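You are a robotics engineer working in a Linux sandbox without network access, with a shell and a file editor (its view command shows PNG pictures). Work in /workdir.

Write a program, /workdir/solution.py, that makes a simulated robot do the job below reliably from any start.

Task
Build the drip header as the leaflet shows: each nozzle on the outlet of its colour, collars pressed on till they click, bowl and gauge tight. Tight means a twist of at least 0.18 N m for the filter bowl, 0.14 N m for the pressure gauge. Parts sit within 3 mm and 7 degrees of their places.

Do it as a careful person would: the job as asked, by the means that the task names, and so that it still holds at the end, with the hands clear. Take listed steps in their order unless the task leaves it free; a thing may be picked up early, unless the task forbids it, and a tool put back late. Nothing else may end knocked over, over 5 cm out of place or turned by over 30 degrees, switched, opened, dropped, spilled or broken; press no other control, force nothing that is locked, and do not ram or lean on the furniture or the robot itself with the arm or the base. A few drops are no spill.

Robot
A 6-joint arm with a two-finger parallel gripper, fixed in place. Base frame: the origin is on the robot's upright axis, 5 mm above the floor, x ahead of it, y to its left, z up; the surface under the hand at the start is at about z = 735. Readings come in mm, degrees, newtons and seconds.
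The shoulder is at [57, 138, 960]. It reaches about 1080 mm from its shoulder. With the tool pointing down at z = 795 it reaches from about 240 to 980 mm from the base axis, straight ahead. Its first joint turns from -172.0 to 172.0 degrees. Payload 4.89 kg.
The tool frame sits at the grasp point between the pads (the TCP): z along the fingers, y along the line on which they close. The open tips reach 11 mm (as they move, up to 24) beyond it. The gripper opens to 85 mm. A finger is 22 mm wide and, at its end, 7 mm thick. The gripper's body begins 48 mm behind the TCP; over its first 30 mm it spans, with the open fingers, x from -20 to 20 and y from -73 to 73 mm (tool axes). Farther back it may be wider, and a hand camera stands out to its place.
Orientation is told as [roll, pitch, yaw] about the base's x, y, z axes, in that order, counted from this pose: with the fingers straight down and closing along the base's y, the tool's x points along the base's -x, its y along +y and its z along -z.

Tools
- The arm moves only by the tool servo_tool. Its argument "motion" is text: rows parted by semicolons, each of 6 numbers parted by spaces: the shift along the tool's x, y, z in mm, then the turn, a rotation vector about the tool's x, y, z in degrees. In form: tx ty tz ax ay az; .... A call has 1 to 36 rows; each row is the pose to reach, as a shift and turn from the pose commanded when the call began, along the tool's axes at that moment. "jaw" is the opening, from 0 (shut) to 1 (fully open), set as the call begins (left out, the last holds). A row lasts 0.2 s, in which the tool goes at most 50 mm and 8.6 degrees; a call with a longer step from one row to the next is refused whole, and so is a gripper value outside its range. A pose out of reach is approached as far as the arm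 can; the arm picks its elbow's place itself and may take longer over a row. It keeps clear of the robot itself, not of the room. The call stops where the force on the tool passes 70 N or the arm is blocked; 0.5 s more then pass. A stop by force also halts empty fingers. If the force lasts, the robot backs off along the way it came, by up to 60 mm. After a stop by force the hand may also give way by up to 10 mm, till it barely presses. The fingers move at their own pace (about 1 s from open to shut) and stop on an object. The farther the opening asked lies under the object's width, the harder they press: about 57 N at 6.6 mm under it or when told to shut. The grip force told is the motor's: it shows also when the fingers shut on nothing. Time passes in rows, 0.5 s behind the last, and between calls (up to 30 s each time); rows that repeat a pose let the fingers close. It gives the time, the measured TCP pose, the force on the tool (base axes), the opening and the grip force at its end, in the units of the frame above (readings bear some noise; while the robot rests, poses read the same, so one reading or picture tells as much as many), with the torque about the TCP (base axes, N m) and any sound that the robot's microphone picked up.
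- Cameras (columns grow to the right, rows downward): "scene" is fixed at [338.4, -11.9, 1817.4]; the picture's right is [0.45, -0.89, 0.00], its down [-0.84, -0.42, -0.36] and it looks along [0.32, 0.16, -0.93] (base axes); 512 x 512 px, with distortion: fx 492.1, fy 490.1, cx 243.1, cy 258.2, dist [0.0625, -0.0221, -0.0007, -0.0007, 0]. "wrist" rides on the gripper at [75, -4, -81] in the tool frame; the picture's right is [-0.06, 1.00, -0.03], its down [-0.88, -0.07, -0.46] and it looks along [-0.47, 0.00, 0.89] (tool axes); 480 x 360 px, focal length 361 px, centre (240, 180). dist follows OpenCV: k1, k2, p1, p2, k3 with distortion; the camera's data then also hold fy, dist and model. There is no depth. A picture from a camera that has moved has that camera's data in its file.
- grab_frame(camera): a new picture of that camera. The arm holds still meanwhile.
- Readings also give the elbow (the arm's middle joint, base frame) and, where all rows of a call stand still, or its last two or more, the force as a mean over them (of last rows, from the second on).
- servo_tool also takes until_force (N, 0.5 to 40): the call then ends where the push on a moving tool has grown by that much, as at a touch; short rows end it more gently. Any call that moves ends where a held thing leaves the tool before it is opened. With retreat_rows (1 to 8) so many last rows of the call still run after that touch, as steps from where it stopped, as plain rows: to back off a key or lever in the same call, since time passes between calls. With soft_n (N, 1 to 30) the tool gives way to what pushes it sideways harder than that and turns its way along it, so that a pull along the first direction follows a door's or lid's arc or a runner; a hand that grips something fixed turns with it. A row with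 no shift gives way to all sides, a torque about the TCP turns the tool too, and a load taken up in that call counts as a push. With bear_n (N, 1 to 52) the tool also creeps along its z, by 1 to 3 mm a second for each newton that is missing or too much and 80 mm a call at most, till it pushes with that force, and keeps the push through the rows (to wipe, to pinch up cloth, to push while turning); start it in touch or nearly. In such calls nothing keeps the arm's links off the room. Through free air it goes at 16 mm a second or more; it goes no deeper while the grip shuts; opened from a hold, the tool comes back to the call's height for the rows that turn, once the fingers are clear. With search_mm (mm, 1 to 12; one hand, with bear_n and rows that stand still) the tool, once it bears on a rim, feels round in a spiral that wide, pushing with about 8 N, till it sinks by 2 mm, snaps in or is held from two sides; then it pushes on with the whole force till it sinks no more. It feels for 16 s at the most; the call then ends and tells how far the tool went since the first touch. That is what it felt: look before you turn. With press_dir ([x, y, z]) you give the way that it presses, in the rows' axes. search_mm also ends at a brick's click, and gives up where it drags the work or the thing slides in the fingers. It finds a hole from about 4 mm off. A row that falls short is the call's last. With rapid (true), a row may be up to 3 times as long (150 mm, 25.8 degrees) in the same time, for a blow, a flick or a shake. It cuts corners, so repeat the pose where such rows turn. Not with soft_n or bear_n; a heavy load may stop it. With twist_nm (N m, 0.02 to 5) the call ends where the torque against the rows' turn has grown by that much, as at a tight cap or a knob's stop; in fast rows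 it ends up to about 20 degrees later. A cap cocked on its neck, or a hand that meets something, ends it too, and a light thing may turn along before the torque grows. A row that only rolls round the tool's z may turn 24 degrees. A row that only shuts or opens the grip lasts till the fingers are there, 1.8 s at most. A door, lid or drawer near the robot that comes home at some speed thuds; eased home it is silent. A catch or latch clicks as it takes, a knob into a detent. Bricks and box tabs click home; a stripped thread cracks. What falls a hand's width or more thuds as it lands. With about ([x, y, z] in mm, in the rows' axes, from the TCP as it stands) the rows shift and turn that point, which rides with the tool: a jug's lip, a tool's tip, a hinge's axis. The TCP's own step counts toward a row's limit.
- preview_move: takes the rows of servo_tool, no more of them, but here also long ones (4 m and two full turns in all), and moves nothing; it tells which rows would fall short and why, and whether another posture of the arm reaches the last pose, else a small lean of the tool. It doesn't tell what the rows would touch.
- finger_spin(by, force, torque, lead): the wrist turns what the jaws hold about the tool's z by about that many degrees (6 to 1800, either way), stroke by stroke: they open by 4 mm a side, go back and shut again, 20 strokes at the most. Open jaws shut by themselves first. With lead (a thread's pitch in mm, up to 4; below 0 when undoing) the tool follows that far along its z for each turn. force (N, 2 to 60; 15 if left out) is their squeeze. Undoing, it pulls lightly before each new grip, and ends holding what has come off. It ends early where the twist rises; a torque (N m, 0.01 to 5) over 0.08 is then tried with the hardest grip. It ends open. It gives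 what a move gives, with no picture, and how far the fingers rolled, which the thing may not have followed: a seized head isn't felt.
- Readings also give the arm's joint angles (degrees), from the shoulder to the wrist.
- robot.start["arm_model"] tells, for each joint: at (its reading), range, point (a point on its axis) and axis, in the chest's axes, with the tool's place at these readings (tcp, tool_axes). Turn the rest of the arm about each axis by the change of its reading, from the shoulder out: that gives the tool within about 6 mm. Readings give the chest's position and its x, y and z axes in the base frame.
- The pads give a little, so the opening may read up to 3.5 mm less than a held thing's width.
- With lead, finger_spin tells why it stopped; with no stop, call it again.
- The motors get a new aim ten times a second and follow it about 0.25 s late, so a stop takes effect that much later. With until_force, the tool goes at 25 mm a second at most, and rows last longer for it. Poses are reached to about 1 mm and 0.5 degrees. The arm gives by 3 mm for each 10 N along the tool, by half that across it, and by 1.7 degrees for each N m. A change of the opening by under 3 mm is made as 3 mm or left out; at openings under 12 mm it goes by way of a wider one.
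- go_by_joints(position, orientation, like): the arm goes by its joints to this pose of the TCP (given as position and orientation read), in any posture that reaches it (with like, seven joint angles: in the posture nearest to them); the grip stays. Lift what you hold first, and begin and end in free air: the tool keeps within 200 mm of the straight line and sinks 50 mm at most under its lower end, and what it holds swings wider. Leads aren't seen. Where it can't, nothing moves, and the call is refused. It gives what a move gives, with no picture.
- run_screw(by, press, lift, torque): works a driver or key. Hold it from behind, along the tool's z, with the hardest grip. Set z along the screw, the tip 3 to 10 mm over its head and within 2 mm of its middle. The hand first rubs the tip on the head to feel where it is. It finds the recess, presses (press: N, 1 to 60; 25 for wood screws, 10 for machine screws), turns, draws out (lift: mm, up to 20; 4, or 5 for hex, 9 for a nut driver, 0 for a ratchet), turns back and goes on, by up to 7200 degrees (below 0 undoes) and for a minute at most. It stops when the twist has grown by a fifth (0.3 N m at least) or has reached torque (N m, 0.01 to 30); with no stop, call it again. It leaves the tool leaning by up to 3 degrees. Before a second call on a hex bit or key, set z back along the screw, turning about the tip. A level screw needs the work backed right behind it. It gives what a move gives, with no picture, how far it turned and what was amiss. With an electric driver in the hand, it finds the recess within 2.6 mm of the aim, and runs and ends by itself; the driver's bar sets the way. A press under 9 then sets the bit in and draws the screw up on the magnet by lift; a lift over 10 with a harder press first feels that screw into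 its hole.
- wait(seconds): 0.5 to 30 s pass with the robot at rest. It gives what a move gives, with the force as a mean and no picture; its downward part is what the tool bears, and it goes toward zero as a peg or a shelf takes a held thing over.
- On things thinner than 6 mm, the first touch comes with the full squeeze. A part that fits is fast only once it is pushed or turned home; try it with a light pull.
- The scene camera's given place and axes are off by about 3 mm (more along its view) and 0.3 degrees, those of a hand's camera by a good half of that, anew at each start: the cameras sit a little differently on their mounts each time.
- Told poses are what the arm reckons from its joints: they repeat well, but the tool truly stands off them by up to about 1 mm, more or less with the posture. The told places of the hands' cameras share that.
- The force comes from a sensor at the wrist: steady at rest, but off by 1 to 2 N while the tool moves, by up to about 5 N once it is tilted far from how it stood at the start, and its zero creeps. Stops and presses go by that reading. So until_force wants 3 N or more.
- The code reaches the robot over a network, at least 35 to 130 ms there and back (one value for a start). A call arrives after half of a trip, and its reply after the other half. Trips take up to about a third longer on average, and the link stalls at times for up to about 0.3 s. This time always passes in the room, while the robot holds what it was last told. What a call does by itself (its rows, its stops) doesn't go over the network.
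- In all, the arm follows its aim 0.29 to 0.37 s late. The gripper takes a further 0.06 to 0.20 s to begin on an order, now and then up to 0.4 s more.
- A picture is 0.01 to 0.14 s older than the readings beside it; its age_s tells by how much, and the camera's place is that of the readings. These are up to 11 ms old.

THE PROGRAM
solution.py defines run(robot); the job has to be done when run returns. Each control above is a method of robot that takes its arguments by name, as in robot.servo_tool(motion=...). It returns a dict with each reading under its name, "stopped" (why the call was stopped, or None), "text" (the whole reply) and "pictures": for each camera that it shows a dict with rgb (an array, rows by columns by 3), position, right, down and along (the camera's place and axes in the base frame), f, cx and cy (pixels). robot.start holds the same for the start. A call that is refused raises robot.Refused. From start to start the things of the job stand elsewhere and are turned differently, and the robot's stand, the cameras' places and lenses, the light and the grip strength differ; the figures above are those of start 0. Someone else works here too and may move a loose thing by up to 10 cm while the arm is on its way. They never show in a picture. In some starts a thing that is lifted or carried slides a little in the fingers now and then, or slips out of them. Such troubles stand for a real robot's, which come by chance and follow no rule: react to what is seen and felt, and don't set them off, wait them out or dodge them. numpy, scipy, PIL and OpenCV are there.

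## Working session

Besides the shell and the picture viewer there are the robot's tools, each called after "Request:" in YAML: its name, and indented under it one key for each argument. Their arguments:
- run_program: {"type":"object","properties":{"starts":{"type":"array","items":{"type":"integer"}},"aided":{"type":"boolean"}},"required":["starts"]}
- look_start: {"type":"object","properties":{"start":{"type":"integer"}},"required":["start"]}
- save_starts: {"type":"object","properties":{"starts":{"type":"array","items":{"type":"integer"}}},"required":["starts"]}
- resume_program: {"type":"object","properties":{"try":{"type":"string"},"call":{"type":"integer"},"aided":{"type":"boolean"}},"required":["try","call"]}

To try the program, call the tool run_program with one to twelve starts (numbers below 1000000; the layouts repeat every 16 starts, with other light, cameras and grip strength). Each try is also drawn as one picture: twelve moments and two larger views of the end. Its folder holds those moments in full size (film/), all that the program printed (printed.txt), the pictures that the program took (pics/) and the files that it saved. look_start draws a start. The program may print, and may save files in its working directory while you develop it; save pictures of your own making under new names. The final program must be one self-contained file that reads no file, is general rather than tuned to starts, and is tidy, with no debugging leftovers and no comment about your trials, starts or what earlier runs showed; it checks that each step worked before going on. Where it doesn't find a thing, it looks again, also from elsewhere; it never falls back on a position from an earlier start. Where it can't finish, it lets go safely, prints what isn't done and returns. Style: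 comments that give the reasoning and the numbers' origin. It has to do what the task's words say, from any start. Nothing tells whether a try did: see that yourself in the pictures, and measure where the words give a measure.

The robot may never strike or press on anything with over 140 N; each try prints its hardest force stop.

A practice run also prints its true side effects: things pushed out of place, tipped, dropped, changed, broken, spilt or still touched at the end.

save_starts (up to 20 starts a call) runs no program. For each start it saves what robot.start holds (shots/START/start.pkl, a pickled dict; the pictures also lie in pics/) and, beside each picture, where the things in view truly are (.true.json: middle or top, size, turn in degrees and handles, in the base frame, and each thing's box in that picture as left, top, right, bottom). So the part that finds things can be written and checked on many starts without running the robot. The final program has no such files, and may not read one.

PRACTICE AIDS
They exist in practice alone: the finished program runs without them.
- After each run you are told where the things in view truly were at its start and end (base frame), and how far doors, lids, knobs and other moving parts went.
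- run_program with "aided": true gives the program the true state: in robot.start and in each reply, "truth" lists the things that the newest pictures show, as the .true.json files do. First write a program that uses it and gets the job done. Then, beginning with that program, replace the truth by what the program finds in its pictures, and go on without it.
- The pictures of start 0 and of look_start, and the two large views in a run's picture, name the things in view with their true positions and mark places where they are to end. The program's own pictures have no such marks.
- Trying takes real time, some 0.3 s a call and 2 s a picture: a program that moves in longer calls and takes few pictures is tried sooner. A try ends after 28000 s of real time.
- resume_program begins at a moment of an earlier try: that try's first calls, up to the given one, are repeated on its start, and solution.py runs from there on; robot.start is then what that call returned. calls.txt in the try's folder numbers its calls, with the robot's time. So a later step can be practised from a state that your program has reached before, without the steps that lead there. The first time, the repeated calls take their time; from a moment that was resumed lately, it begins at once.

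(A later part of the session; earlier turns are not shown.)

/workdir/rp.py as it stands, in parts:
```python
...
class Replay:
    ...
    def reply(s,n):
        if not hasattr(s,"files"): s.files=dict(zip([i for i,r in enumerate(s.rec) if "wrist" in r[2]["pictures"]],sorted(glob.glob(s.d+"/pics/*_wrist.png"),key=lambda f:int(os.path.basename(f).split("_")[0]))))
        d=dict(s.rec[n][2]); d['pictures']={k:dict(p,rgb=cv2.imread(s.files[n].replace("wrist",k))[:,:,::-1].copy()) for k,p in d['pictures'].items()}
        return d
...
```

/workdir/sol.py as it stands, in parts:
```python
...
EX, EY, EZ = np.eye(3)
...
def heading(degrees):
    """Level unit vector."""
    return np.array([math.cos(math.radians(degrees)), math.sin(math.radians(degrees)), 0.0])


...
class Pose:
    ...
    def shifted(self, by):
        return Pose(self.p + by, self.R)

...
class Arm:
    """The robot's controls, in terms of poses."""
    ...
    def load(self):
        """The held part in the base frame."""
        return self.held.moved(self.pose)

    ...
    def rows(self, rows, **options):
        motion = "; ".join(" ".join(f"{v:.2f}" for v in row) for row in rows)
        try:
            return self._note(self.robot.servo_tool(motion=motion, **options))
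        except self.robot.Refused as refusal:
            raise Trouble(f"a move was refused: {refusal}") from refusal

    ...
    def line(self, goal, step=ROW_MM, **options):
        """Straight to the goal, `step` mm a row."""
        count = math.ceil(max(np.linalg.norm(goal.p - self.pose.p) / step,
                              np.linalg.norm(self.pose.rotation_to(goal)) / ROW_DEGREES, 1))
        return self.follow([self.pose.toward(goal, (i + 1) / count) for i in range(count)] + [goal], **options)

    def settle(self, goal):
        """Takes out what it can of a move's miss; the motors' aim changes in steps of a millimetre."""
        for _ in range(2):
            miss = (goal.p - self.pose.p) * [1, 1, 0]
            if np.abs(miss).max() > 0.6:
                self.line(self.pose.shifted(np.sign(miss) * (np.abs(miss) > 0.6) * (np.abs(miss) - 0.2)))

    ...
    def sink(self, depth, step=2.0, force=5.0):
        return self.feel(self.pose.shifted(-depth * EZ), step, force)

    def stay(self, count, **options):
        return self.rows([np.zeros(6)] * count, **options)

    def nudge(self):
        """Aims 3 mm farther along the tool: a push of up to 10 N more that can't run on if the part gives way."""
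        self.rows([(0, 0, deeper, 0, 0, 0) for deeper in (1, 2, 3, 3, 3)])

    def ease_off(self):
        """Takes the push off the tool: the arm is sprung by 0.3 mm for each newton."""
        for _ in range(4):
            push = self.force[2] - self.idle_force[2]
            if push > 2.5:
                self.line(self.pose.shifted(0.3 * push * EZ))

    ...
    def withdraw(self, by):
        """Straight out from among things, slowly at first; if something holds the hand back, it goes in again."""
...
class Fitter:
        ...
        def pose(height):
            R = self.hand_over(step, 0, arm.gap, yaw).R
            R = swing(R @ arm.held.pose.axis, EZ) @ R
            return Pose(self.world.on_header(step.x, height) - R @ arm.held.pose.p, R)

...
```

Request:
run_program:
  starts: [210,211,212,213,214,215]

```text
start 210: the program ran to its end; ended at 1865 s after 916 calls; force stops 0; side effects: none; picture: runs/026_start210/film.png
truly, at the start (base frame, mm): filter cartridge middle [758.0, -78.0, 785.0], turned -159.0 degrees; mesh strainer middle [451.0, 391.0, 769.0], turned 161.0 degrees; red drip nozzle middle [500.0, 435.0, 778.0], turned 170.0 degrees; mesh strainer middle [644.0, 267.0, 769.0], turned -144.0 degrees; yellow drip nozzle middle [652.0, -15.0, 770.0], turned 100.0 degrees; mesh strainer middle [438.0, 607.0, 760.0], turned -51.0 degrees; blue drip nozzle middle [1020.0, -161.0, 755.0], turned 59.0 degrees; mesh strainer middle [546.0, 493.0, 769.0], turned 45.0 degrees; green drip nozzle middle [666.0, -122.0, 770.0], turned 44.0 degrees; filter bowl middle [478.0, 568.0, 779.0], turned 71.0 degrees; pressure gauge middle [327.0, 555.0, 763.0], turned -177.0 degrees; locking collar middle [791.0, 159.0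, 766.0], turned -32.0 degrees; locking collar middle [914.0, -179.0, 762.0], turned -101.0 degrees; locking collar middle [909.0, -58.0, 766.0], turned 164.0 degrees; locking collar middle [831.0, 42.0, 766.0], turned 172.0 degrees; drip header pipe middle [624.0, 182.0, 798.0], turned -56.0 degrees
truly, at the end (base frame, mm): filter cartridge middle [541.0, 310.0, 848.0], turned -25.0 degrees; red drip nozzle middle [620.0, 191.0, 848.0], turned -103.0 degrees; yellow drip nozzle middle [654.0, 142.0, 848.0], turned -136.0 degrees; blue drip nozzle middle [687.0, 91.0, 848.0], turned 152.0 degrees; green drip nozzle middle [721.0, 41.0, 848.0], turned 177.0 degrees; filter bowl middle [540.0, 309.0, 846.0], turned -51.0 degrees; pressure gauge middle [583.0, 246.0, 823.0], turned -87.0 degrees; locking collar middle [687.0, 91.0, 827.0], turned 81.0 degrees; locking collar middle [721.0, 41.0, 827.0], turned 76.0 degrees; locking collar middle [654.0, 141.0, 827.0], turned -72.0 degrees; locking collar middle [620.0, 191.0, 827.0], turned -41.0 degrees; drip header pipe middle [626.0, 182.0, 798.0], turned -56.0 degrees; drip header board middle [665.0, 205.0, 749.0], turned -56.0 degrees
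538 red nozzle: the arm was stopped on its way: stopped in row 6: the held thing left the tool; the commanded pose is now the measured one
651 blue nozzle: the arm was stopped on its way: stopped in row 6: the held thing left the tool; the commanded pose is now the measured one
913 Tightened: bowl 0.56 N m, gauge 0.35 N m. Clicks heard: 4.
916 The header is built.
916 real 1882 cpu 91

start 211: the program ran to its end; ended at 1634 s after 846 calls; force stops 0; side effects: none; picture: runs/026_start211/film.png
truly, at the start (base frame, mm): filter cartridge middle [252.0, 550.0, 787.0], turned -12.0 degrees; mesh strainer middle [137.0, 640.0, 773.0], turned -57.0 degrees; red drip nozzle middle [592.0, 232.0, 773.0], turned 120.0 degrees; mesh strainer middle [166.0, 666.0, 773.0], turned -1.0 degrees; yellow drip nozzle middle [765.0, 222.0, 782.0], turned 60.0 degrees; mesh strainer middle [333.0, 706.0, 773.0], turned -90.0 degrees; blue drip nozzle middle [966.0, 374.0, 759.0], turned 134.0 degrees; mesh strainer middle [334.0, 583.0, 773.0], turned 38.0 degrees; green drip nozzle middle [670.0, 208.0, 759.0], turned -37.0 degrees; filter bowl middle [255.0, 632.0, 782.0], turned 135.0 degrees; pressure gauge middle [363.0, 679.0, 772.0], turned -101.0 degrees; locking collar middle [691.0, 429.0, 771.0], turned 41.0 degrees; locking collar middle [909.0, 218.0, 766.0], turned -8.0 degrees; locking collar middle [800.0, 400.0, 771.0], turned 131.0 degrees; locking collar middle [876.0, 364.0, 771.0], turned -73.0 degrees
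truly, at the end (base frame, mm): filter cartridge middle [381.0, 507.0, 845.0], turned 66.0 degrees; red drip nozzle middle [492.0, 438.0, 845.0], turned -112.0 degrees; yellow drip nozzle middle [538.0, 409.0, 845.0], turned -172.0 degrees; blue drip nozzle middle [585.0, 380.0, 845.0], turned -97.0 degrees; green drip nozzle middle [632.0, 351.0, 845.0], turned -133.0 degrees; filter bowl middle [381.0, 506.0, 843.0], turned 3.0 degrees; pressure gauge middle [440.0, 470.0, 823.0], turned -177.0 degrees; locking collar middle [539.0, 408.0, 826.0], turned 159.0 degrees; locking collar middle [632.0, 350.0, 826.0], turned 160.0 degrees; locking collar middle [492.0, 437.0, 826.0], turned -111.0 degrees; locking collar middle [585.0, 379.0, 826.0], turned 54.0 degrees; drip header pipe middle [501.0, 432.0, 799.0], turned -32.0 degrees; drip header board middle [529.0, 471.0, 754.0], turned -32.0 degrees
843 Tightened: bowl 0.32 N m, gauge 0.28 N m. Clicks heard: 4.
846 The header is built.
846 real 1690 cpu 93

start 212: the program ran to its end; ended at 1933 s after 976 calls; force stops 0; side effects: none; picture: runs/026_start212/film.png
truly, at the start (base frame, mm): filter cartridge middle [296.0, 381.0, 745.0], turned -40.0 degrees; mesh strainer middle [357.0, 600.0, 756.0], turned -68.0 degrees; red drip nozzle middle [716.0, 60.0, 756.0], turned 123.0 degrees; mesh strainer middle [290.0, 531.0, 756.0], turned -7.0 degrees; yellow drip nozzle middle [682.0, 20.0, 756.0], turned 47.0 degrees; mesh strainer middle [422.0, 419.0, 756.0], turned 149.0 degrees; blue drip nozzle middle [896.0, 81.0, 765.0], turned -158.0 degrees; mesh strainer middle [617.0, 344.0, 756.0], turned -4.0 degrees; green drip nozzle middle [1004.0, 142.0, 765.0], turned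 11.0 degrees; filter bowl middle [305.0, 492.0, 766.0], turned 133.0 degrees; pressure gauge middle [493.0, 559.0, 753.0], turned 142.0 degrees; locking collar middle [810.0, 288.0, 753.0], turned 174.0 degrees; locking collar middle [947.0, 113.0, 753.0], turned 10.0 degrees; locking collar middle [919.0, 248.0, 749.0], turned -65.0 degrees; locking collar middle [992.0, 25.0, 748.0], turned -144.0 degrees; drip header pipe middle [609.0, 272.0, 784.0], turned -34.0 degrees
truly, at the end (base frame, mm): filter cartridge middle [487.0, 357.0, 834.0], turned 117.0 degrees; red drip nozzle middle [602.0, 278.0, 834.0], turned -28.0 degrees; yellow drip nozzle middle [651.0, 244.0, 834.0], turned -160.0 degrees; blue drip nozzle middle [700.0, 211.0, 834.0], turned -23.0 degrees; green drip nozzle middle [749.0, 178.0, 834.0], turned 168.0 degrees; filter bowl middle [486.0, 357.0, 832.0], turned -15.0 degrees; pressure gauge middle [548.0, 315.0, 809.0], turned 87.0 degrees; locking collar middle [651.0, 244.0, 813.0], turned -57.0 degrees; locking collar middle [602.0, 278.0, 813.0], turned 149.0 degrees; locking collar middle [700.0, 211.0, 813.0], turned 11.0 degrees; locking collar middle [749.0, 177.0, 813.0], turned 27.0 degrees; drip header pipe middle [612.0, 271.0, 784.0], turned -34.0 degrees; drip header board middle [639.0, 308.0, 736.0], turned -34.0 degrees
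483 strainer in the green outlet: the arm was stopped on its way: stopped in row 9: the held thing left the tool; the commanded pose is now the measured one
551 red nozzle: the arm was stopped on its way: stopped in row 15: the held thing left the tool; the commanded pose is now the measured one
672 green nozzle: the green nozzle has left the fingers
728 green nozzle: the arm was stopped on its way: stopped in row 9: the held thing left the tool; the commanded pose is now the measured one
973 Tightened: bowl 0.55 N m, gauge 0.52 N m. Clicks heard: 4.
976 The header is built.
976 real 1950 cpu 110

start 213: the program ran to its end; ended at 1542 s after 775 calls; force stops 0; side effects: none; picture: runs/026_start213/film.png
truly, at the start (base frame, mm): filter cartridge middle [329.0, 466.0, 774.0], turned 119.0 degrees; mesh strainer middle [291.0, 559.0, 759.0], turned 24.0 degrees; red drip nozzle middle [603.0, 51.0, 759.0], turned 128.0 degrees; mesh strainer middle [248.0, 564.0, 750.0], turned 109.0 degrees; yellow drip nozzle middle [644.0, 82.0, 759.0], turned -59.0 degrees; mesh strainer middle [417.0, 651.0, 750.0], turned -135.0 degrees; blue drip nozzle middle [817.0, 88.0, 768.0], turned -59.0 degrees; mesh strainer middle [366.0, 400.0, 750.0], turned 138.0 degrees; green drip nozzle middle [860.0, -46.0, 768.0], turned 119.0 degrees; filter bowl middle [463.0, 623.0, 765.0], turned 55.0 degrees; pressure gauge middle [504.0, 483.0, 758.0], turned 111.0 degrees; locking collar middle [792.0, 208.0, 756.0], turned 163.0 degrees; locking collar middle [980.0, 71.0, 756.0], turned 166.0 degrees; locking collar middle [905.0, 142.0, 756.0], turned -11.0 degrees; locking collar middle [917.0, 12.0, 756.0], turned 134.0 degrees; drip header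 pipe middle [590.0, 273.0, 788.0], turned -43.0 degrees
truly, at the end (base frame, mm): filter cartridge middle [479.0, 379.0, 837.0], turned -165.0 degrees; red drip nozzle middle [582.0, 281.0, 837.0], turned -104.0 degrees; yellow drip nozzle middle [626.0, 240.0, 837.0], turned 67.0 degrees; blue drip nozzle middle [669.0, 199.0, 837.0], turned 67.0 degrees; green drip nozzle middle [713.0, 158.0, 837.0], turned -102.0 degrees; filter bowl middle [479.0, 378.0, 835.0], turned 115.0 degrees; pressure gauge middle [534.0, 326.0, 813.0], turned 71.0 degrees; locking collar middle [582.0, 281.0, 817.0], turned -54.0 degrees; locking collar middle [713.0, 158.0, 817.0], turned -71.0 degrees; locking collar middle [626.0, 240.0, 817.0], turned 120.0 degrees; locking collar middle [670.0, 199.0, 817.0], turned -88.0 degrees; drip header pipe middle [591.0, 273.0, 788.0], turned -43.0 degrees; drip header board middle [625.0, 305.0, 739.0], turned -43.0 degrees
772 Tightened: bowl 0.31 N m, gauge 0.24 N m. Clicks heard: 4.
775 The header is built.
775 real 1626 cpu 87

start 214: the program ran to its end; ended at 1814 s after 935 calls; force stops 0; side effects: none; picture: runs/026_start214/film.png
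truly, at the start (base frame, mm): filter cartridge middle [935.0, 141.0, 778.0], turned -115.0 degrees; mesh strainer middle [492.0, 546.0, 763.0], turned -163.0 degrees; red drip nozzle middle [856.0, 153.0, 772.0], turned 143.0 degrees; mesh strainer middle [262.0, 637.0, 763.0], turned -33.0 degrees; yellow drip nozzle middle [292.0, 554.0, 772.0], turned 145.0 degrees; mesh strainer middle [436.0, 583.0, 763.0], turned -90.0 degrees; blue drip nozzle middle [865.0, 194.0, 772.0], turned -119.0 degrees; mesh strainer middle [291.0, 622.0, 763.0], turned -148.0 degrees; green drip nozzle middle [636.0, 162.0, 763.0], turned -165.0 degrees; filter bowl middle [358.0, 490.0, 768.0], turned -51.0 degrees; pressure gauge middle [358.0, 724.0, 763.0], turned 117.0 degrees; locking collar middle [644.0, 495.0, 761.0], turned 97.0 degrees; locking collar middle [907.0, 251.0, 761.0], turned -123.0 degrees; locking collar middle [992.0, 211.0, 761.0], turned 167.0 degrees; locking collar middle [882.0, 344.0, 761.0], turned 48.0 degrees
truly, at the end (base frame, mm): filter cartridge middle [483.0, 467.0, 836.0], turned 17.0 degrees; red drip nozzle middle [588.0, 388.0, 836.0], turned -94.0 degrees; yellow drip nozzle middle [632.0, 355.0, 836.0], turned -142.0 degrees; blue drip nozzle middle [676.0, 321.0, 836.0], turned 19.0 degrees; green drip nozzle middle [720.0, 288.0, 836.0], turned -43.0 degrees; filter bowl middle [483.0, 467.0, 834.0], turned 170.0 degrees; pressure gauge middle [539.0, 425.0, 814.0], turned -88.0 degrees; locking collar middle [588.0, 388.0, 817.0], turned -160.0 degrees; locking collar middle [632.0, 355.0, 817.0], turned -71.0 degrees; locking collar middle [720.0, 288.0, 817.0], turned -66.0 degrees; locking collar middle [676.0, 321.0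, 817.0], turned -63.0 degrees; drip header pipe middle [596.0, 382.0, 790.0], turned -37.0 degrees; drip header board middle [628.0, 419.0, 744.0], turned -37.0 degrees
489 strainer in the green outlet: the arm was stopped on its way: stopped in row 6: the held thing left the tool; the commanded pose is now the measured one
554 red nozzle: the red nozzle has left the fingers
741 collar on the yellow outlet: the arm was stopped on its way: stopped in row 10: the held thing left the tool; the commanded pose is now the measured one
815 collar on the blue outlet: the arm was stopped on its way: stopped in row 7: the held thing left the tool; the commanded pose is now the measured one
932 Tightened: bowl 0.46 N m, gauge 0.44 N m. Clicks heard: 4.
935 The header is built.
935 real 1956 cpu 105

start 215: the program ran to its end; ended at 1579 s after 816 calls; force stops 1, the hardest at 70 N; side effects: none; picture: runs/026_start215/film.png
truly, at the start (base frame, mm): filter cartridge middle [283.0, 338.0, 744.0], turned -46.0 degrees; mesh strainer middle [371.0, 602.0, 746.0], turned -175.0 degrees; red drip nozzle middle [583.0, 47.0, 755.0], turned 72.0 degrees; mesh strainer middle [449.0, 478.0, 755.0], turned 12.0 degrees; yellow drip nozzle middle [699.0, -77.0, 755.0], turned -132.0 degrees; mesh strainer middle [370.0, 406.0, 755.0], turned 116.0 degrees; blue drip nozzle middle [762.0, 97.0, 763.0], turned -61.0 degrees; mesh strainer middle [461.0, 405.0, 755.0], turned 109.0 degrees; green drip nozzle middle [911.0, 23.0, 763.0], turned -136.0 degrees; filter bowl middle [403.0, 536.0, 764.0], turned -51.0 degrees; pressure gauge middle [399.0, 434.0, 754.0], turned 46.0 degrees; locking collar middle [697.0, 264.0, 753.0], turned -91.0 degrees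; locking collar middle [850.0, 61.0, 753.0], turned 8.0 degrees; locking collar middle [960.0, 75.0, 748.0], turned 10.0 degrees; locking collar middle [855.0, 145.0, 753.0], turned -8.0 degrees; drip header pipe middle [538.0, 244.0, 780.0], turned -42.0 degrees
truly, at the end (base frame, mm): filter cartridge middle [440.0, 335.0, 824.0], turned 23.0 degrees; red drip nozzle middle [533.0, 251.0, 824.0], turned -160.0 degrees; yellow drip nozzle middle [572.0, 216.0, 824.0], turned 15.0 degrees; blue drip nozzle middle [611.0, 180.0, 824.0], turned 66.0 degrees; green drip nozzle middle [650.0, 145.0, 824.0], turned 2.0 degrees; filter bowl middle [440.0, 335.0, 822.0], turned 38.0 degrees; pressure gauge middle [489.0, 290.0, 803.0], turned 35.0 degrees; locking collar middle [572.0, 216.0, 806.0], turned 34.0 degrees; locking collar middle [533.0, 251.0, 806.0], turned 150.0 degrees; locking collar middle [650.0, 145.0, 806.0], turned 88.0 degrees; locking collar middle [611.0, 180.0, 806.0], turned 133.0 degrees; drip header pipe middle [540.0, 244.0, 780.0], turned -42.0 degrees; drip header board middle [573.0, 277.0, 737.0], turned -42.0 degrees
813 Tightened: bowl 0.34 N m, gauge 0.26 N m. Clicks heard: 4.
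816 The header is built.
816 real 1759 cpu 88
```

```bash
cd /workdir && cat t_log.py | head -40; grep -n -i "force on\|70" runs/026_start215/log.txt | grep -i stop | cut -c1-330 | grep -v "twist\|grown\|touch" | head -5; for r in 210 214; do grep -B4 "^## .*left" runs/026_start$r/log.txt | cut -c1-260 | head -24; done
```

```text
# ---------------- development recorder (not part of the final program) ----------------
import pickle as _pk, time as _tm, sys as _sys, traceback as _tb
_run = run
class _Rec:
    def __init__(s, robot):
        s.r, s.Refused, s.start, s.rec, s.n, s.f = robot, robot.Refused, robot.start, [], 0, open('log.txt', 'w')
        s.rec.append(('start', {}, s.strip(robot.start)))
    def strip(s, d):
        d = dict(d); d['pictures'] = {k: {a: b for a, b in p.items() if a != 'rgb'} for k, p in d.get('pictures', {}).items()}
        return d
    def __getattr__(s, name):
        def f(**k):
            d = getattr(s.r, name)(**k); s.n += 1
            s.rec.append((name, k, s.strip(d)))
            fr, st = _sys._getframe(1), []
            while fr and fr.f_code.co_name != 'run':
                st.append(fr.f_code.co_name); fr = fr.f_back
            st = '/'.join(x for x in st[::-1] if x not in ('rows', 'follow', 'fit', 'attempt', '<listcomp>', 'go', 'line'))
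            if name == 'grab_frame':
                s.last = d; print(s.n, 'PIC', st, file=s.f)
            else:
                heard = [l for l in d['text'].split('\n') if 'heard' in l]
                print(s.n, st, {a: round(b, 2) for a, b in k.items() if a != 'motion'} or '', 't', d['time'], d['position'], 'F', d['force'], 'Tz', d['torque'][2], 'gap', d['finger_gap'], d['gripper_force'], (d['stopped'] or '')[:70], *heard, file=s.f)
            s.f.flush()
            return d
        return f
def run(robot):
    np.set_printoptions(precision=2, suppress=True, linewidth=170)
    r = _Rec(robot); t = _tm.time()
    import builtins
    def pr(*a, **k):
        if 'file' not in k: builtins.print('##', *a, file=r.f); str(a[0])[:4] in ('DROP', 'HDR', 'SLID') or str(a[0]).endswith(': x') or builtins.print(r.n, *a)
        else: builtins.print(*a, **k)
    globals()['print'] = pr
    try: _run(r)
    except Exception: pr(_tb.format_exc()[-900:])
    finally:
        _pk.dump(r.rec, open('rec.pkl', 'wb')); pr('real', round(_tm.time() - t), 'cpu', round(_tm.process_time()))
77:77 build/put_on/fetch/set_down/sink/feel {'until_force': 4} t 135.2 [240.5, 489.6, 777.3] F [-0.7, -0.5, 1.6] Tz 0.02 gap 23.3 13.5 stopped in row 15: the force on the tool changed by as much as was ask
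132:132 build/put_on/fetch/set_down/sink/feel {'until_force': 4} t 255.1 [740.9, -182.9, 777.4] F [0.2, -2.2, -1.9] Tz 0.23 gap 36.3 17.3 stopped in row 15: the force on the tool changed by as much as was ask
279:279 build/put_on/lower/sink/feel {'until_force': 5.0} t 545.0 [487.7, 289.9, 830.3] F [0.3, 0.1, 1.1] Tz 0.01 gap 38.9 18.6 stopped in row 10: the force on the tool changed by as much as was ask
424:424 build/put_on/lower/sink/feel {'until_force': 5.0} t 797.4 [533.7, 251.3, 837.4] F [0.0, 1.3, 0.6] Tz 0.01 gap 15.2 18.7 stopped in row 9: the force on the tool changed by as much as was aske
426:426 build/put_on/lower/stay {'bear_n': 8, 'search_mm': 3} t 801.2 [533.2, 251.2, 826.0] F [-0.5, 1.0, 0.5] Tz 0.02 gap 15.2 19.4 stopped in row 5: the force on the tool passed its limit at 70 N (the 
535 build/put_on/fetch/pick/shut_on/jaw/stay {'jaw': 0.18} t 1060.8 [501.0, 434.7, 792.6] F [0.0, -0.4, 0.3] Tz 0.0 gap 18.8 20.0 
536 PIC build/put_on/fetch/pick/view
537 build/put_on/fetch/pick/lift/withdraw {'until_force': 6} t 1064.6 [501.6, 434.9, 836.9] F [0.2, 0.1, -0.2] Tz -0.02 gap 18.8 20.2 
538 build/put_on/line_up/carry_beside  t 1066.6 [521.7, 437.2, 859.8] F [0.1, -0.4, 0.4] Tz -0.01 gap 15.6 0.0 stopped in row 6: the held thing left the tool; the commanded pose is 
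## red nozzle: the arm was stopped on its way: stopped in row 6: the held thing left the tool; the commanded pose is now the measured one
--
648 build/put_on/fetch/pick/shut_on/jaw/stay {'jaw': 0.18} t 1299.2 [434.4, 490.5, 777.0] F [0.6, 0.5, -2.2] Tz 0.01 gap 18.4 20.4 
649 PIC build/put_on/fetch/pick/view
650 build/put_on/fetch/pick/lift/withdraw {'until_force': 6} t 1303.0 [434.0, 490.7, 822.1] F [1.0, 0.8, -3.5] Tz -0.03 gap 18.4 20.6 
651 build/put_on/fetch/set_down/travel  t 1304.8 [432.7, 488.8, 876.9] F [1.0, 1.2, -2.8] Tz 0.02 gap 13.6 0.1 stopped in row 6: the held thing left the tool; the commanded pose is 
## blue nozzle: the arm was stopped on its way: stopped in row 6: the held thing left the tool; the commanded pose is now the measured one
486 build/put_on/fetch/pick/shut_on/jaw/stay {'jaw': 0.15} t 933.5 [261.2, 638.7, 788.3] F [0.7, 1.0, 1.9] Tz -0.01 gap 16.0 19.2 
487 PIC build/put_on/fetch/pick/view
488 build/put_on/fetch/pick/lift/withdraw {'until_force': 6} t 937.2 [261.1, 638.6, 833.5] F [0.4, 1.1, 0.9] Tz -0.04 gap 16.0 19.6 
489 build/put_on/line_up/carry_beside  t 939.0 [330.1, 628.3, 850.5] F [0.3, 1.1, 0.9] Tz -0.01 gap 12.5 0.0 stopped in row 6: the held thing left the tool; the commanded pose is 
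## strainer in the green outlet: the arm was stopped on its way: stopped in row 6: the held thing left the tool; the commanded pose is now the measured one
--
551 build/put_on/fetch/pick/shut_on/jaw/stay {'jaw': 0.16} t 1061.2 [856.7, 154.0, 788.2] F [0.1, 0.8, 1.2] Tz -0.01 gap 17.2 19.9 
552 PIC build/put_on/fetch/pick/view
553 build/put_on/fetch/pick/lift/withdraw {'until_force': 6} t 1064.2 [856.4, 153.5, 827.2] F [0.1, 0.4, 0.7] Tz -0.04 gap 12.9 0.0 stopped in row 12: the held thing left the tool; the commanded pose is
554 build/put_on/fetch/pick/lift/withdraw {'until_force': 6} t 1067.5 [857.0, 154.3, 832.9] F [0.7, 0.5, 0.4] Tz -0.02 gap 12.9 0.0 
## red nozzle: the red nozzle has left the fingers
--
738 PIC build/put_on/fetch/pick/view
739 build/put_on/fetch/pick/lift/withdraw {'until_force': 6} t 1423.7 [907.1, 251.1, 822.7] F [0.8, -0.1, 0.8] Tz -0.02 gap 32.8 26.3 
740 build/put_on/line_up/carry_beside  t 1428.0 [852.7, 305.5, 827.9] F [0.4, -0.1, 1.4] Tz -0.03 gap 32.8 26.0 
741 build/put_on/line_up/carry_beside  t 1430.5 [700.1, 420.2, 826.8] F [0.8, -0.2, 1.5] Tz -0.05 gap 29.2 0.1 stopped in row 10: the held thing left the tool; the commanded pose is
## collar on the yellow outlet: the arm was stopped on its way: stopped in row 10: the held thing left the tool; the commanded pose is now the measured one
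--
812 PIC build/put_on/fetch/pick/view
813 build/put_on/fetch/pick/lift/withdraw {'until_force': 6} t 1577.4 [882.5, 344.1, 823.6] F [0.8, 0.1, 1.2] Tz -0.05 gap 32.8 26.3 
814 build/put_on/line_up/carry_beside  t 1581.8 [853.1, 305.6, 828.5] F [0.5, -0.1, 1.8] Tz -0.04 gap 32.8 25.6 
815 build/put_on/line_up/carry_beside  t 1583.7 [749.2, 384.5, 828.9] F [0.7, 0.0, 1.5] Tz -0.04 gap 29.2 0.1 stopped in row 7: the held thing left the tool; the commanded pose is 
## collar on the blue outlet: the arm was stopped on its way: stopped in row 7: the held thing left the tool; the commanded pose is now the measured one
```

```bash
cd /workdir && sed -n '420,436p' runs/026_start215/log.txt | cut -c1-190; python - <<'E'
import pickle
r=pickle.load(open('runs/026_start215/rec.pkl','rb'))
print(r[426][2]['text'][:900])
E
echo; grep -h -B1 -A1 "lower/nudge" runs/02[46]*/log.txt | cut -c1-150 | sed 's/build.put_on.//; s/gap.*//' | head -90
```

```text
420 build/put_on/line_up/carry_beside  t 788.5 [431.1, 473.0, 839.1] F [-0.6, 0.4, 0.3] Tz 0.02 gap 15.2 19.0 
421 build/put_on/line_up/carry_beside  t 791.4 [598.0, 321.6, 838.2] F [-0.7, 1.0, 0.1] Tz 0.01 gap 15.2 18.9 
422 build/put_on/line_up/travel  t 794.7 [533.6, 251.3, 851.8] F [-0.4, 0.9, 0.6] Tz 0.03 gap 15.2 19.0 
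423 PIC build/put_on/line_up/view
424 build/put_on/lower/sink/feel {'until_force': 5.0} t 797.4 [533.7, 251.3, 837.4] F [0.0, 1.3, 0.6] Tz 0.01 gap 15.2 18.7 stopped in row 9: the force on the tool changed by as much as was 
425 build/put_on/lower/nudge  t 799.1 [533.5, 251.2, 837.2] F [-2.0, 0.3, 7.5] Tz 0.03 gap 15.2 19.2 
426 build/put_on/lower/stay {'bear_n': 8, 'search_mm': 3} t 801.2 [533.2, 251.2, 826.0] F [-0.5, 1.0, 0.5] Tz 0.02 gap 15.2 19.4 stopped in row 5: the force on the tool passed its limit at 7
427 build/fasten/let_go/jaw/stay {'jaw': 0.27} t 802.3 [533.3, 251.2, 826.0] F [-0.3, 0.9, 0.3] Tz 0.02 gap 23.3 0.0 
428 build/fasten/press/reach/feel {'until_force': 6.0} t 804.4 [533.4, 251.1, 847.5] F [-0.4, 1.5, -0.2] Tz 0.01 gap 23.3 0.0 
429 build/fasten/press/jaw/stay {'jaw': 0.0} t 805.7 [533.4, 251.1, 847.5] F [-0.4, 1.0, -0.5] Tz 0.01 gap 0.0 50.0 
430 build/fasten/press/sink/feel {'until_force': 5.0} t 808.3 [533.6, 251.0, 833.2] F [0.0, 0.9, 0.9] Tz 0.02 gap 0.0 50.1 stopped in row 10: the force on the tool changed by as much as was 
431 build/fasten/press/stay {'bear_n': 8} t 810.2 [533.7, 251.0, 833.1] F [-1.0, 1.5, 6.0] Tz 0.02 gap 0.0 56.9 
432 build/fasten/press/let_go/ease_off  t 811.2 [533.8, 251.0, 833.1] F [-0.3, 0.9, 3.8] Tz 0.01 gap 0.0 56.6 
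433 build/fasten/press/let_go/ease_off  t 812.3 [533.3, 250.2, 833.0] F [0.1, 1.1, 0.8] Tz 0.02 gap 0.0 50.1 
434 build/fasten/press/let_go/jaw/stay {'jaw': 0.0} t 813.2 [533.3, 250.3, 833.0] F [0.0, 1.2, 0.9] Tz 0.02 gap 0.0 49.4 
435 build/fasten/free_hand/let_go/jaw/stay {'jaw': 0.0} t 814.1 [533.3, 250.3, 833.0] F [0.0, 1.2, 0.7] Tz 0.01 gap 0.0 49.7 
436 build/fasten/free_hand/withdraw {'until_force': 6} t 817.6 [533.4, 251.2, 878.0] F [-0.2, 0.5, 0.1] Tz 0.01 gap 0.0 49.9 
time: 801.2
position: [533.2, 251.2, 826.0]
orientation: [0.0, -0.2, 138.1]
force: [-0.5, 1.0, 0.5]
mean force: [-2.16, 0.78, 3.68]
torque: [-0.14, -0.06, 0.02]
finger_gap: 15.2
gripper_force: 19.4
joint angles: [13.4, 21.1, 0.0, 116.2, 137.2, 89.8, -124.7]
elbow: [207.2, 42.0, 1356.1]
joints allow a turn about the tool's z of: [300.0, -50.0]
the tool went since the first touch: [-0.2, -0.2, -11.0]
chest position: [0.0, -0.1, 960.0]
chest axes: [[1.0, 0.0, 0.0001], [0.0, 1.0, 0.0], [-0.0001, 0.0, 1.0]]
stops so far: 1, the hardest at 70 N
stopped in row 5: the force on the tool passed its limit at 70 N (the readings are from after the stop); the commanded pose is now the measured one

950 lower/sink/feel {'until_force': 5.0} t 1832.9 [531.1, 250.9, 839.1] F [0.0, 0.5, 1.6] Tz 0.0 
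951 lower/nudge  t 1834.6 [531.1, 250.6, 835.8] F [-0.3, 0.0, 1.2] Tz 0.01 
952 lower/sink/feel {'until_force': 5.0} t 1836.5 [531.1, 250.5, 828.9] F [-0.7, -0.1, 4.4] Tz 0.0 
--
1073 lower/sink/feel {'until_force': 5.0} t 2085.4 [609.6, 179.7, 840.1] F [0.2, 0.1, 1.1] Tz -0.02 
1074 lower/nudge  t 2087.1 [609.0, 180.1, 836.7] F [0.2, 0.3, 1.0] Tz 0.0 
1075 lower/sink/feel {'until_force': 5.0} t 2089.0 [608.8, 180.0, 828.6] F [0.8, -0.1, 1.9] Tz -0.01 
--
621 lower/sink/feel {'until_force': 5.0} t 1191.4 [641.1, 142.2, 852.8] F [-0.3, -1.0, -0.3] Tz -0.03 
622 lower/nudge  t 1193.1 [641.4, 142.3, 850.0] F [-2.1, -0.5, 0.7] Tz 0.0 
623 lower/sink/feel {'until_force': 5.0} t 1195.0 [641.3, 142.2, 839.9] F [0.6, -0.5, 0.2] Tz -0.01 
--
655 lower/sink/feel {'until_force': 5.0} t 1255.9 [674.5, 91.0, 852.4] F [0.1, -1.1, -0.6] Tz -0.02 
656 lower/nudge  t 1257.6 [674.5, 90.9, 849.7] F [0.3, -0.5, 0.2] Tz 0.0 
657 lower/sink/feel {'until_force': 5.0} t 1259.6 [674.2, 90.7, 840.2] F [0.6, -0.7, 0.2] Tz 0.0 
--
943 lower/sink/feel {'until_force': 5.0} t 1828.3 [676.1, 90.2, 862.2] F [0.5, 0.0, 1.2] Tz -0.02 
944 lower/nudge  t 1830.1 [675.9, 90.2, 861.7] F [-1.3, -0.2, 6.2] Tz -0.02 
945 lower/stay {'bear_n': 8, 'search_mm': 3} t 1832.2 [675.7, 90.7, 855.6] F [0.2, -0.3, 1.1] Tz 0.02 
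--
997 lower/sink/feel {'until_force': 5.0} t 1937.0 [741.9, -12.9, 860.5] F [0.4, -0.3, -0.7] Tz -0.01 
998 lower/nudge  t 1938.8 [742.3, -13.0, 857.6] F [-2.0, 0.1, 0.9] Tz -0.01 
999 lower/sink/feel {'until_force': 5.0} t 1940.3 [742.0, -13.0, 854.6] F [-1.5, 0.0, 4.6] Tz 0.0 
--
1100 lower/sink/feel {'until_force': 5.0} t 2144.0 [676.7, 90.8, 854.5] F [0.4, -0.8, -0.5] Tz 0.0 
1101 lower/nudge  t 2145.7 [676.7, 90.7, 851.4] F [0.7, -0.4, -0.3] Tz -0.01 
1102 lower/sink/feel {'until_force': 5.0} t 2147.7 [676.7, 90.5, 843.9] F [0.8, -0.6, 0.3] Tz 0.0 
--
1332 lower/sink/feel {'until_force': 5.0} t 2584.2 [708.0, 39.0, 856.9] F [1.5, -1.1, 0.2] Tz -0.02 
1333 lower/nudge  t 2585.9 [708.0, 38.9, 856.8] F [-0.2, -1.0, 6.0] Tz -0.01 
1334 lower/stay {'bear_n': 8, 'search_mm': 3} t 2602.8 [709.4, 40.7, 856.6] F [-1.3, -1.1, 8.3] Tz 0.0 
--
1411 lower/sink/feel {'until_force': 5.0} t 2774.4 [708.6, 38.7, 854.0] F [1.6, -1.0, -0.6] Tz -0.03 
1412 lower/nudge  t 2776.2 [708.4, 38.6, 851.5] F [1.4, -1.0, -0.5] Tz -0.01 
1413 lower/sink/feel {'until_force': 5.0} t 2778.3 [709.0, 38.8, 842.8] F [0.5, -0.6, 2.6] Tz -0.03 
--
840 lower/sink/feel {'until_force': 5.0} t 1724.1 [519.1, 164.5, 861.4] F [-0.1, -0.4, 0.2] Tz -0.02 
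841 lower/nudge  t 1725.9 [519.3, 164.5, 861.2] F [-0.9, -0.8, 5.4] Tz -0.01 
842 lower/stay {'bear_n': 8, 'search_mm': 3} t 1731.0 [519.4, 163.9, 843.3] F [0.4, 0.2, 0.6] Tz -0.02 
--
1075 lower/sink/feel {'until_force': 5.0} t 2232.5 [551.2, 117.4, 862.2] F [0.3, 0.0, 0.1] Tz -0.02 
1076 lower/nudge  t 2234.2 [551.3, 117.3, 861.9] F [-0.7, -0.4, 4.9] Tz -0.03 
1077 lower/stay {'bear_n': 8, 'search_mm': 3} t 2238.1 [550.5, 117.0, 844.0] F [-0.1, 0.5, 1.5] Tz -0.04 
--
95 lower/sink/feel {'until_force': 5.0} t 170.4 [484.6, 357.0, 885.0] F [-0.3, 0.5, 0.4] Tz 0.0 
96 lower/nudge  t 172.0 [484.5, 357.0, 882.8] F [-0.2, 0.5, 0.8] Tz 0.02 
97 lower/sink/feel {'until_force': 5.0} t 175.2 [484.6, 357.0, 862.2] F [-0.3, 0.1, 0.9] Tz 0.03 
--
758 lower/sink/feel {'until_force': 5.0} t 1400.7 [699.9, 211.4, 847.2] F [-0.4, 0.6, 1.4] Tz 0.0 
759 lower/nudge  t 1402.3 [699.9, 211.3, 843.9] F [0.5, 0.3, 2.1] Tz -0.01 
760 lower/sink/feel {'until_force': 5.0} t 1404.1 [699.9, 211.3, 834.5] F [0.1, 0.9, 1.8] Tz -0.01 
--
1797 lower/sink/feel {'until_force': 5.0} t 3314.7 [699.8, 211.0, 850.7] F [0.7, 0.3, 2.0] Tz -0.04 
1798 lower/nudge  t 3316.3 [699.9, 211.0, 850.6] F [-1.0, -0.2, 8.4] Tz -0.02 
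1799 lower/stay {'bear_n': 8, 'search_mm': 3} t 3333.1 [701.3, 212.9, 850.6] F [-2.6, 0.3, 10.3] Tz 0.0 
--
1837 lower/sink/feel {'until_force': 5.0} t 3411.3 [699.2, 210.8, 850.9] F [1.0, 0.3, 2.7] Tz -0.04 
1838 lower/nudge  t 3413.0 [699.3, 210.8, 850.9] F [-0.6, -0.1, 9.0] Tz -0.04 
1839 lower/stay {'bear_n': 8, 'search_mm': 3} t 3429.8 [699.8, 213.6, 850.8] F [-2.4, -0.6, 9.9] Tz -0.03 
--
1878 lower/sink/feel {'until_force': 5.0} t 3508.6 [699.7, 211.8, 850.0] F [0.2, -0.1, 1.7] Tz -0.03 
1879 lower/nudge  t 3510.2 [699.9, 211.8, 850.0] F [-1.2, -0.2, 7.9] Tz -0.04 
1880 lower/stay {'bear_n': 8, 'search_mm': 3} t 3527.0 [696.7, 209.2, 850.1] F [4.2, 3.2, 7.3] Tz 0.0 
--
1920 lower/sink/feel {'until_force': 5.0} t 3606.2 [699.5, 211.1, 850.6] F [0.3, 1.4, 1.8] Tz -0.02 
1921 lower/nudge  t 3607.8 [699.6, 211.1, 850.6] F [-1.0, 0.8, 8.6] Tz -0.01 
1922 lower/stay {'bear_n': 8, 'search_mm': 3} t 3624.7 [700.4, 213.3, 850.7] F [-2.5, 0.9, 9.7] Tz -0.04 
--
384 lower/sink/feel {'until_force': 5.0} t 740.0 [588.2, 388.2, 849.9] F [0.6, 1.1, -0.2] Tz 0.0 
385 lower/nudge  t 741.7 [588.6, 388.1, 847.1] F [0.2, 1.3, -0.2] Tz -0.01 
386 lower/sink/feel {'until_force': 5.0} t 743.7 [588.3, 388.0, 838.4] F [0.5, 1.0, -0.2] Tz -0.01 
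--
968 lower/sink/feel {'until_force': 5.0} t 1887.2 [720.3, 288.4, 850.2] F [-0.4, 0.4, -1.0] Tz 0.0 
969 lower/nudge  t 1888.9 [720.1, 288.3, 847.0] F [-0.1, 0.5, -0.7] Tz 0.01 
970 lower/sink/feel {'until_force': 5.0} t 1890.9 [720.5, 288.4, 839.4] F [1.1, 1.0, -0.5] Tz 0.02 
--
1231 lower/sink/feel {'until_force': 5.0} t 2406.4 [589.2, 388.1, 851.3] F [1.0, 0.9, -0.5] Tz 0.0 
1232 lower/nudge  t 2408.2 [589.1, 388.2, 848.2] F [0.7, 1.6, -0.6] Tz 0.0 
1233 lower/sink/feel {'until_force': 5.0} t 2410.1 [588.9, 388.1, 840.6] F [-0.4, -0.3, 4.2] Tz 0.01 
--
470 lower/sink/feel {'until_force': 5.0} t 903.3 [562.0, 292.9, 856.4] F [-0.7, 0.7, -0.1] Tz -0.01 
471 lower/nudge  t 904.9 [562.0, 292.8, 853.5] F [-0.1, 0.8, -0.3] Tz -0.01 
472 lower/sink/feel {'until_force': 5.0} t 906.8 [561.9, 292.8, 843.6] F [-0.2, 0.5, 0.0] Tz 0.01 
--
765 lower/sink/feel {'until_force': 5.0} t 1548.3 [620.0, 191.6, 861.8] F [0.8, 0.6, 0.4] Tz 0.02 
766 lower/nudge  t 1550.1 [620.1, 191.7, 859.1] F [0.6, 0.8, 0.0] Tz 0.02 
767 lower/sink/feel {'until_force': 5.0} t 1552.3 [619.8, 191.8, 850.5] F [0.5, 0.3, 0.8] Tz 0.01 
--
837 lower/sink/feel {'until_force': 5.0} t 1700.5 [688.0, 90.1, 861.6] F [0.2, 0.5, 0.3] Tz 0.01 
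838 lower/nudge  t 1702.3 [688.2, 90.3, 858.3] F [0.9, 0.4, 0.2] Tz 0.01 
```

```bash
cd /workdir && cat sol.py > solution.py && cat >> solution.py <<'E'

def run(robot):
    np.set_printoptions(precision=1, suppress=True)
    arm = Arm(robot) if 'wrist' in robot.start.get('pictures', {}) else None
    top = arm.pose
    for bear, off in ((8, (1.2, 0)), (4, (1.2, 0)), (2, (1.2, 0)), (4, (0, 2)), (2, (0, 2)), (4, (0, -2)), (4, (2, 1)), (8, (0, 2))):
        goal = top.shifted([*off, 0]); arm.line(goal); arm.settle(goal); arm.idle_force = arm.force
        arm.sink(22); a = arm.pose.p - top.p; arm.nudge(); b = arm.pose.p[2] - top.p[2]; t = arm.reply['time']
        if b > -17:
            r = arm.stay(5, bear_n=bear, search_mm=3)
            print(bear, a, round(b, 1), arm.pose.p - top.p, arm.force, round(r['time'] - t, 1), (r['stopped'] or '')[:70])
        else: print('in', a, b)
        arm.ease_off(); arm.withdraw((top.p[2] - arm.pose.p[2]) * EZ)
E
```

```text
(no output)
```

Request:
resume_program:
  try: "026_start215"
  call: 423

```text
start 215: the program crashed; ended at 848 s after 22 calls; force stops 5, the hardest at 70 N; side effects: pb strainer2 is still touched; picture: runs/027_start215/film.png
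truly, at the start (base frame, mm): filter cartridge middle [283.0, 338.0, 744.0], turned -46.0 degrees; mesh strainer middle [371.0, 602.0, 746.0], turned -175.0 degrees; red drip nozzle middle [583.0, 47.0, 755.0], turned 72.0 degrees; mesh strainer middle [449.0, 478.0, 755.0], turned 12.0 degrees; yellow drip nozzle middle [699.0, -77.0, 755.0], turned -132.0 degrees; mesh strainer middle [370.0, 406.0, 755.0], turned 116.0 degrees; blue drip nozzle middle [762.0, 97.0, 763.0], turned -61.0 degrees; mesh strainer middle [461.0, 405.0, 755.0], turned 109.0 degrees; green drip nozzle middle [911.0, 23.0, 763.0], turned -136.0 degrees; filter bowl middle [403.0, 536.0, 764.0], turned -51.0 degrees; pressure gauge middle [399.0, 434.0, 754.0], turned 46.0 degrees; locking collar middle [697.0, 264.0, 753.0], turned -91.0 degrees; locking collar middle [850.0, 61.0, 753.0], turned 8.0 degrees; locking collar middle [960.0, 75.0, 748.0], turned 10.0 degrees; locking collar middle [855.0, 145.0, 753.0], turned -8.0 degrees; drip header pipe middle [538.0, 244.0, 780.0], turned -42.0 degrees
truly, at the end (base frame, mm): mesh strainer middle [371.0, 602.0, 746.0], turned -175.0 degrees; red drip nozzle middle [583.0, 47.0, 755.0], turned 72.0 degrees; mesh strainer middle [450.0, 479.0, 755.0], turned 11.0 degrees; yellow drip nozzle middle [699.0, -77.0, 755.0], turned -132.0 degrees; mesh strainer middle [532.0, 251.0, 804.0], turned 174.0 degrees; blue drip nozzle middle [763.0, 97.0, 763.0], turned -61.0 degrees; green drip nozzle middle [912.0, 23.0, 763.0], turned -136.0 degrees; pressure gauge middle [489.0, 290.0, 803.0], turned 35.0 degrees; locking collar middle [698.0, 264.0, 753.0], turned -91.0 degrees; locking collar middle [850.0, 61.0, 753.0], turned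 8.0 degrees; locking collar middle [961.0, 76.0, 748.0], turned 11.0 degrees; locking collar middle [856.0, 145.0, 753.0], turned -8.0 degrees; drip header pipe middle [540.0, 244.0, 780.0], turned -42.0 degrees; drip header board middle [573.0, 277.0, 737.0], turned -42.0 degrees; drip header leaflet middle [735.0, 484.0, 865.0], turned -45.0 degrees
8 [  1.4  -0.2 -13.5] -13.8 [ -0.3  -0.3 -25.1] [-0.9  0.9  1.1] 3.5 stopped in row 5: the force on the tool passed its limit at 70 N (the 
4 [  0.7   0.6 -13.6] -13.8 [  0.   -0.4 -25.7] [0.3 1.  0.3] 3.5 stopped in row 5: the force on the tool passed its limit at 70 N (the 
2 [  1.4   0.  -13.3] -13.6 [ -0.9  -0.7 -24.9] [-0.3  0.8 -1.4] 6.5 stopped in row 5: the force on the tool passed its limit at 70 N (the 
4 [  0.6   2.7 -11.9] -11.9 [ -1.3  -0.2 -23.8] [-0.2  1.   1.7] 6.5 stopped in row 5: it sank and bears again, or is held from two sides; 
Traceback (most recent call last):
  File "solution.py", line 2179, in run
    arm.ease_off(); arm.withdraw((top.p[2] - arm.pose.p[2]) * EZ)
                    ~~~~~~~~~~~~^^^^^^^^^^^^^^^^^^^^^^^^^^^^^^^^^
  File "solution.py", line 1302, in withdraw
    raise Trouble("something holds the hand back")
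<run_path>.Trouble: something holds the hand back
```

```bash
cd /workdir && cat sol.py > solution.py && cat >> solution.py <<'E'

def run(robot):
    np.set_printoptions(precision=1, suppress=True)
    arm = Arm(robot); top = arm.pose; rows = Arm.rows
    def logged(self, r, **k):
        d = rows(self, r, **k)
        print(list(k), self.pose.p - top.p, self.force, d['torque'], d['finger_gap'], (d['stopped'] or '')[11:60])
        return d
    for off in ((0, 2), (1.4, 0), (-1.5, -1.5)):
        Arm.rows = rows
        goal = top.shifted([*off, 0]); arm.line(goal); arm.settle(goal); arm.idle_force = arm.force
        arm.sink(22)
        Arm.rows = logged
        arm.nudge(); z = arm.pose.p[2]; at = np.zeros(3)
        for r, a in [(1.2, a) for a in range(0, 360, 90)] + [(2.4, a) for a in range(0, 360, 45)]:
            to = r * heading(a); arm.rows([[*(to - at), 0, 0, 0]]); at = to
            if arm.pose.p[2] < z - 1.5 or z < top.p[2] - 17: break
        arm.sink(arm.pose.p[2] - top.p[2] + 31, step=1); arm.ease_off()
        try: arm.withdraw((top.p[2] - arm.pose.p[2]) * EZ)
        except Trouble: return
E
```

```text
(no output)
```

Request:
resume_program:
  try: "026_start215"
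  call: 423

```text
start 215: the program ran to its end; ended at 841 s after 30 calls; force stops 0; side effects: pb strainer2 is still touched; picture: runs/028_start215/film.png
truly, at the start (base frame, mm): filter cartridge middle [283.0, 338.0, 744.0], turned -46.0 degrees; mesh strainer middle [371.0, 602.0, 746.0], turned -175.0 degrees; red drip nozzle middle [583.0, 47.0, 755.0], turned 72.0 degrees; mesh strainer middle [449.0, 478.0, 755.0], turned 12.0 degrees; yellow drip nozzle middle [699.0, -77.0, 755.0], turned -132.0 degrees; mesh strainer middle [370.0, 406.0, 755.0], turned 116.0 degrees; blue drip nozzle middle [762.0, 97.0, 763.0], turned -61.0 degrees; mesh strainer middle [461.0, 405.0, 755.0], turned 109.0 degrees; green drip nozzle middle [911.0, 23.0, 763.0], turned -136.0 degrees; filter bowl middle [403.0, 536.0, 764.0], turned -51.0 degrees; pressure gauge middle [399.0, 434.0, 754.0], turned 46.0 degrees; locking collar middle [697.0, 264.0, 753.0], turned -91.0 degrees; locking collar middle [850.0, 61.0, 753.0], turned 8.0 degrees; locking collar middle [960.0, 75.0, 748.0], turned 10.0 degrees; locking collar middle [855.0, 145.0, 753.0], turned -8.0 degrees; drip header pipe middle [538.0, 244.0, 780.0], turned -42.0 degrees
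truly, at the end (base frame, mm): filter cartridge middle [440.0, 335.0, 824.0], turned 23.0 degrees; mesh strainer middle [371.0, 602.0, 746.0], turned -175.0 degrees; red drip nozzle middle [583.0, 47.0, 755.0], turned 72.0 degrees; mesh strainer middle [450.0, 479.0, 755.0], turned 11.0 degrees; yellow drip nozzle middle [699.0, -77.0, 755.0], turned -132.0 degrees; mesh strainer middle [533.0, 250.0, 829.0], turned 174.0 degrees; blue drip nozzle middle [763.0, 97.0, 763.0], turned -61.0 degrees; green drip nozzle middle [912.0, 23.0, 763.0], turned -136.0 degrees; filter bowl middle [440.0, 335.0, 822.0], turned 38.0 degrees; pressure gauge middle [489.0, 290.0, 803.0], turned 35.0 degrees; locking collar middle [698.0, 264.0, 753.0], turned -91.0 degrees; locking collar middle [850.0, 61.0, 753.0], turned 8.0 degrees; locking collar middle [961.0, 76.0, 748.0], turned 11.0 degrees; locking collar middle [856.0, 145.0, 753.0], turned -8.0 degrees; drip header pipe middle [540.0, 244.0, 780.0], turned -42.0 degrees; drip header board middle [573.0, 277.0, 737.0], turned -42.0 degrees
[] [  0.9   2.4 -12.8] [-2.5  0.5  8.2] [-0.15, -0.08, 0.03] 15.2 
[] [  1.2   1.9 -12.8] [-3.4  2.2  8.5] [-0.06, 0.07, 0.04] 15.2 
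[] [  0.9   1.6 -13.1] [0.3 2.1 7.3] [-0.07, -0.11, 0.04] 15.2 
[] [  0.    2.5 -13. ] [ 0.3 -0.4  7.1] [-0.15, -0.16, 0.03] 15.2 
[] [  1.3   2.8 -12.8] [-1.7  1.1  7.8] [-0.16, -0.03, 0.02] 15.2 
[] [  1.7   1.4 -12.8] [-2.6  3.7  7.6] [-0.12, -0.05, 0.04] 15.2 
[] [  0.4   0.1 -14.6] [-1.7  1.3  4.5] [-0.17, -0.01, 0.02] 15.2 
['until_force'] [  0.    0.  -15.1] [-0.6  0.9  0.2] [-0.18, -0.04, 0.03] 15.2 row 4: the force on the tool changed by as much a
['until_force'] [0.2 0.1 0. ] [-0.5  1.   0.1] [-0.15, -0.08, 0.02] 15.2 
[] [  1.2  -0.3 -13.8] [-2.9  0.5  7.8] [-0.14, -0.03, 0.03] 15.2 
[] [  1.2  -0.6 -13.9] [-4.5  2.9  8.4] [-0.07, 0.02, 0.04] 15.2 
[] [  0.7  -0.6 -14.4] [-2.6  3.   7.8] [-0.09, -0.06, 0.03] 15.2 
[] [  0.6  -0.2 -14.6] [-2.6 -1.3  5.6] [-0.16, -0.01, 0.01] 15.2 
[] [  0.8  -0.1 -14.6] [-6.8 -1.   7.3] [-0.21, 0.14, 0.0] 15.2 
[] [  1.7  -0.7 -14.1] [-6.1  3.6  6.3] [-0.06, 0.11, 0.03] 15.2 
[] [  1.5  -1.2 -14.2] [-3.9  5.8  5.8] [-0.01, -0.03, 0.03] 15.2 
[] [  0.2  -1.4 -16.2] [0. 3. 1.] [-0.11, -0.11, 0.02] 15.2 
['until_force'] [ -0.1  -1.1 -25.6] [0.3 1.7 1.1] [-0.09, -0.06, 0.03] 15.2 row 14: the force on the tool changed by as much 
['until_force'] [-0.2 -1.4  0.3] [-0.6  1.   0.3] [-0.15, -0.09, 0.02] 15.2 
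[] [ -0.7  -1.2 -21.8] [-0.2  1.   0.8] [-0.16, -0.04, 0.01] 15.2 
[] [ -0.3  -1.5 -21.8] [-1.6  3.7  0.9] [-0.11, -0.06, 0.02] 15.2 
['until_force'] [  0.1  -1.1 -25.8] [-0.7  1.8  0.7] [-0.16, -0.02, 0.02] 15.2 row 7: the force on the tool changed by as much a
['until_force'] [ 0.7 -1.7  0.3] [-0.7  1.2 -0.1] [-0.17, -0.1, 0.01] 15.2
```

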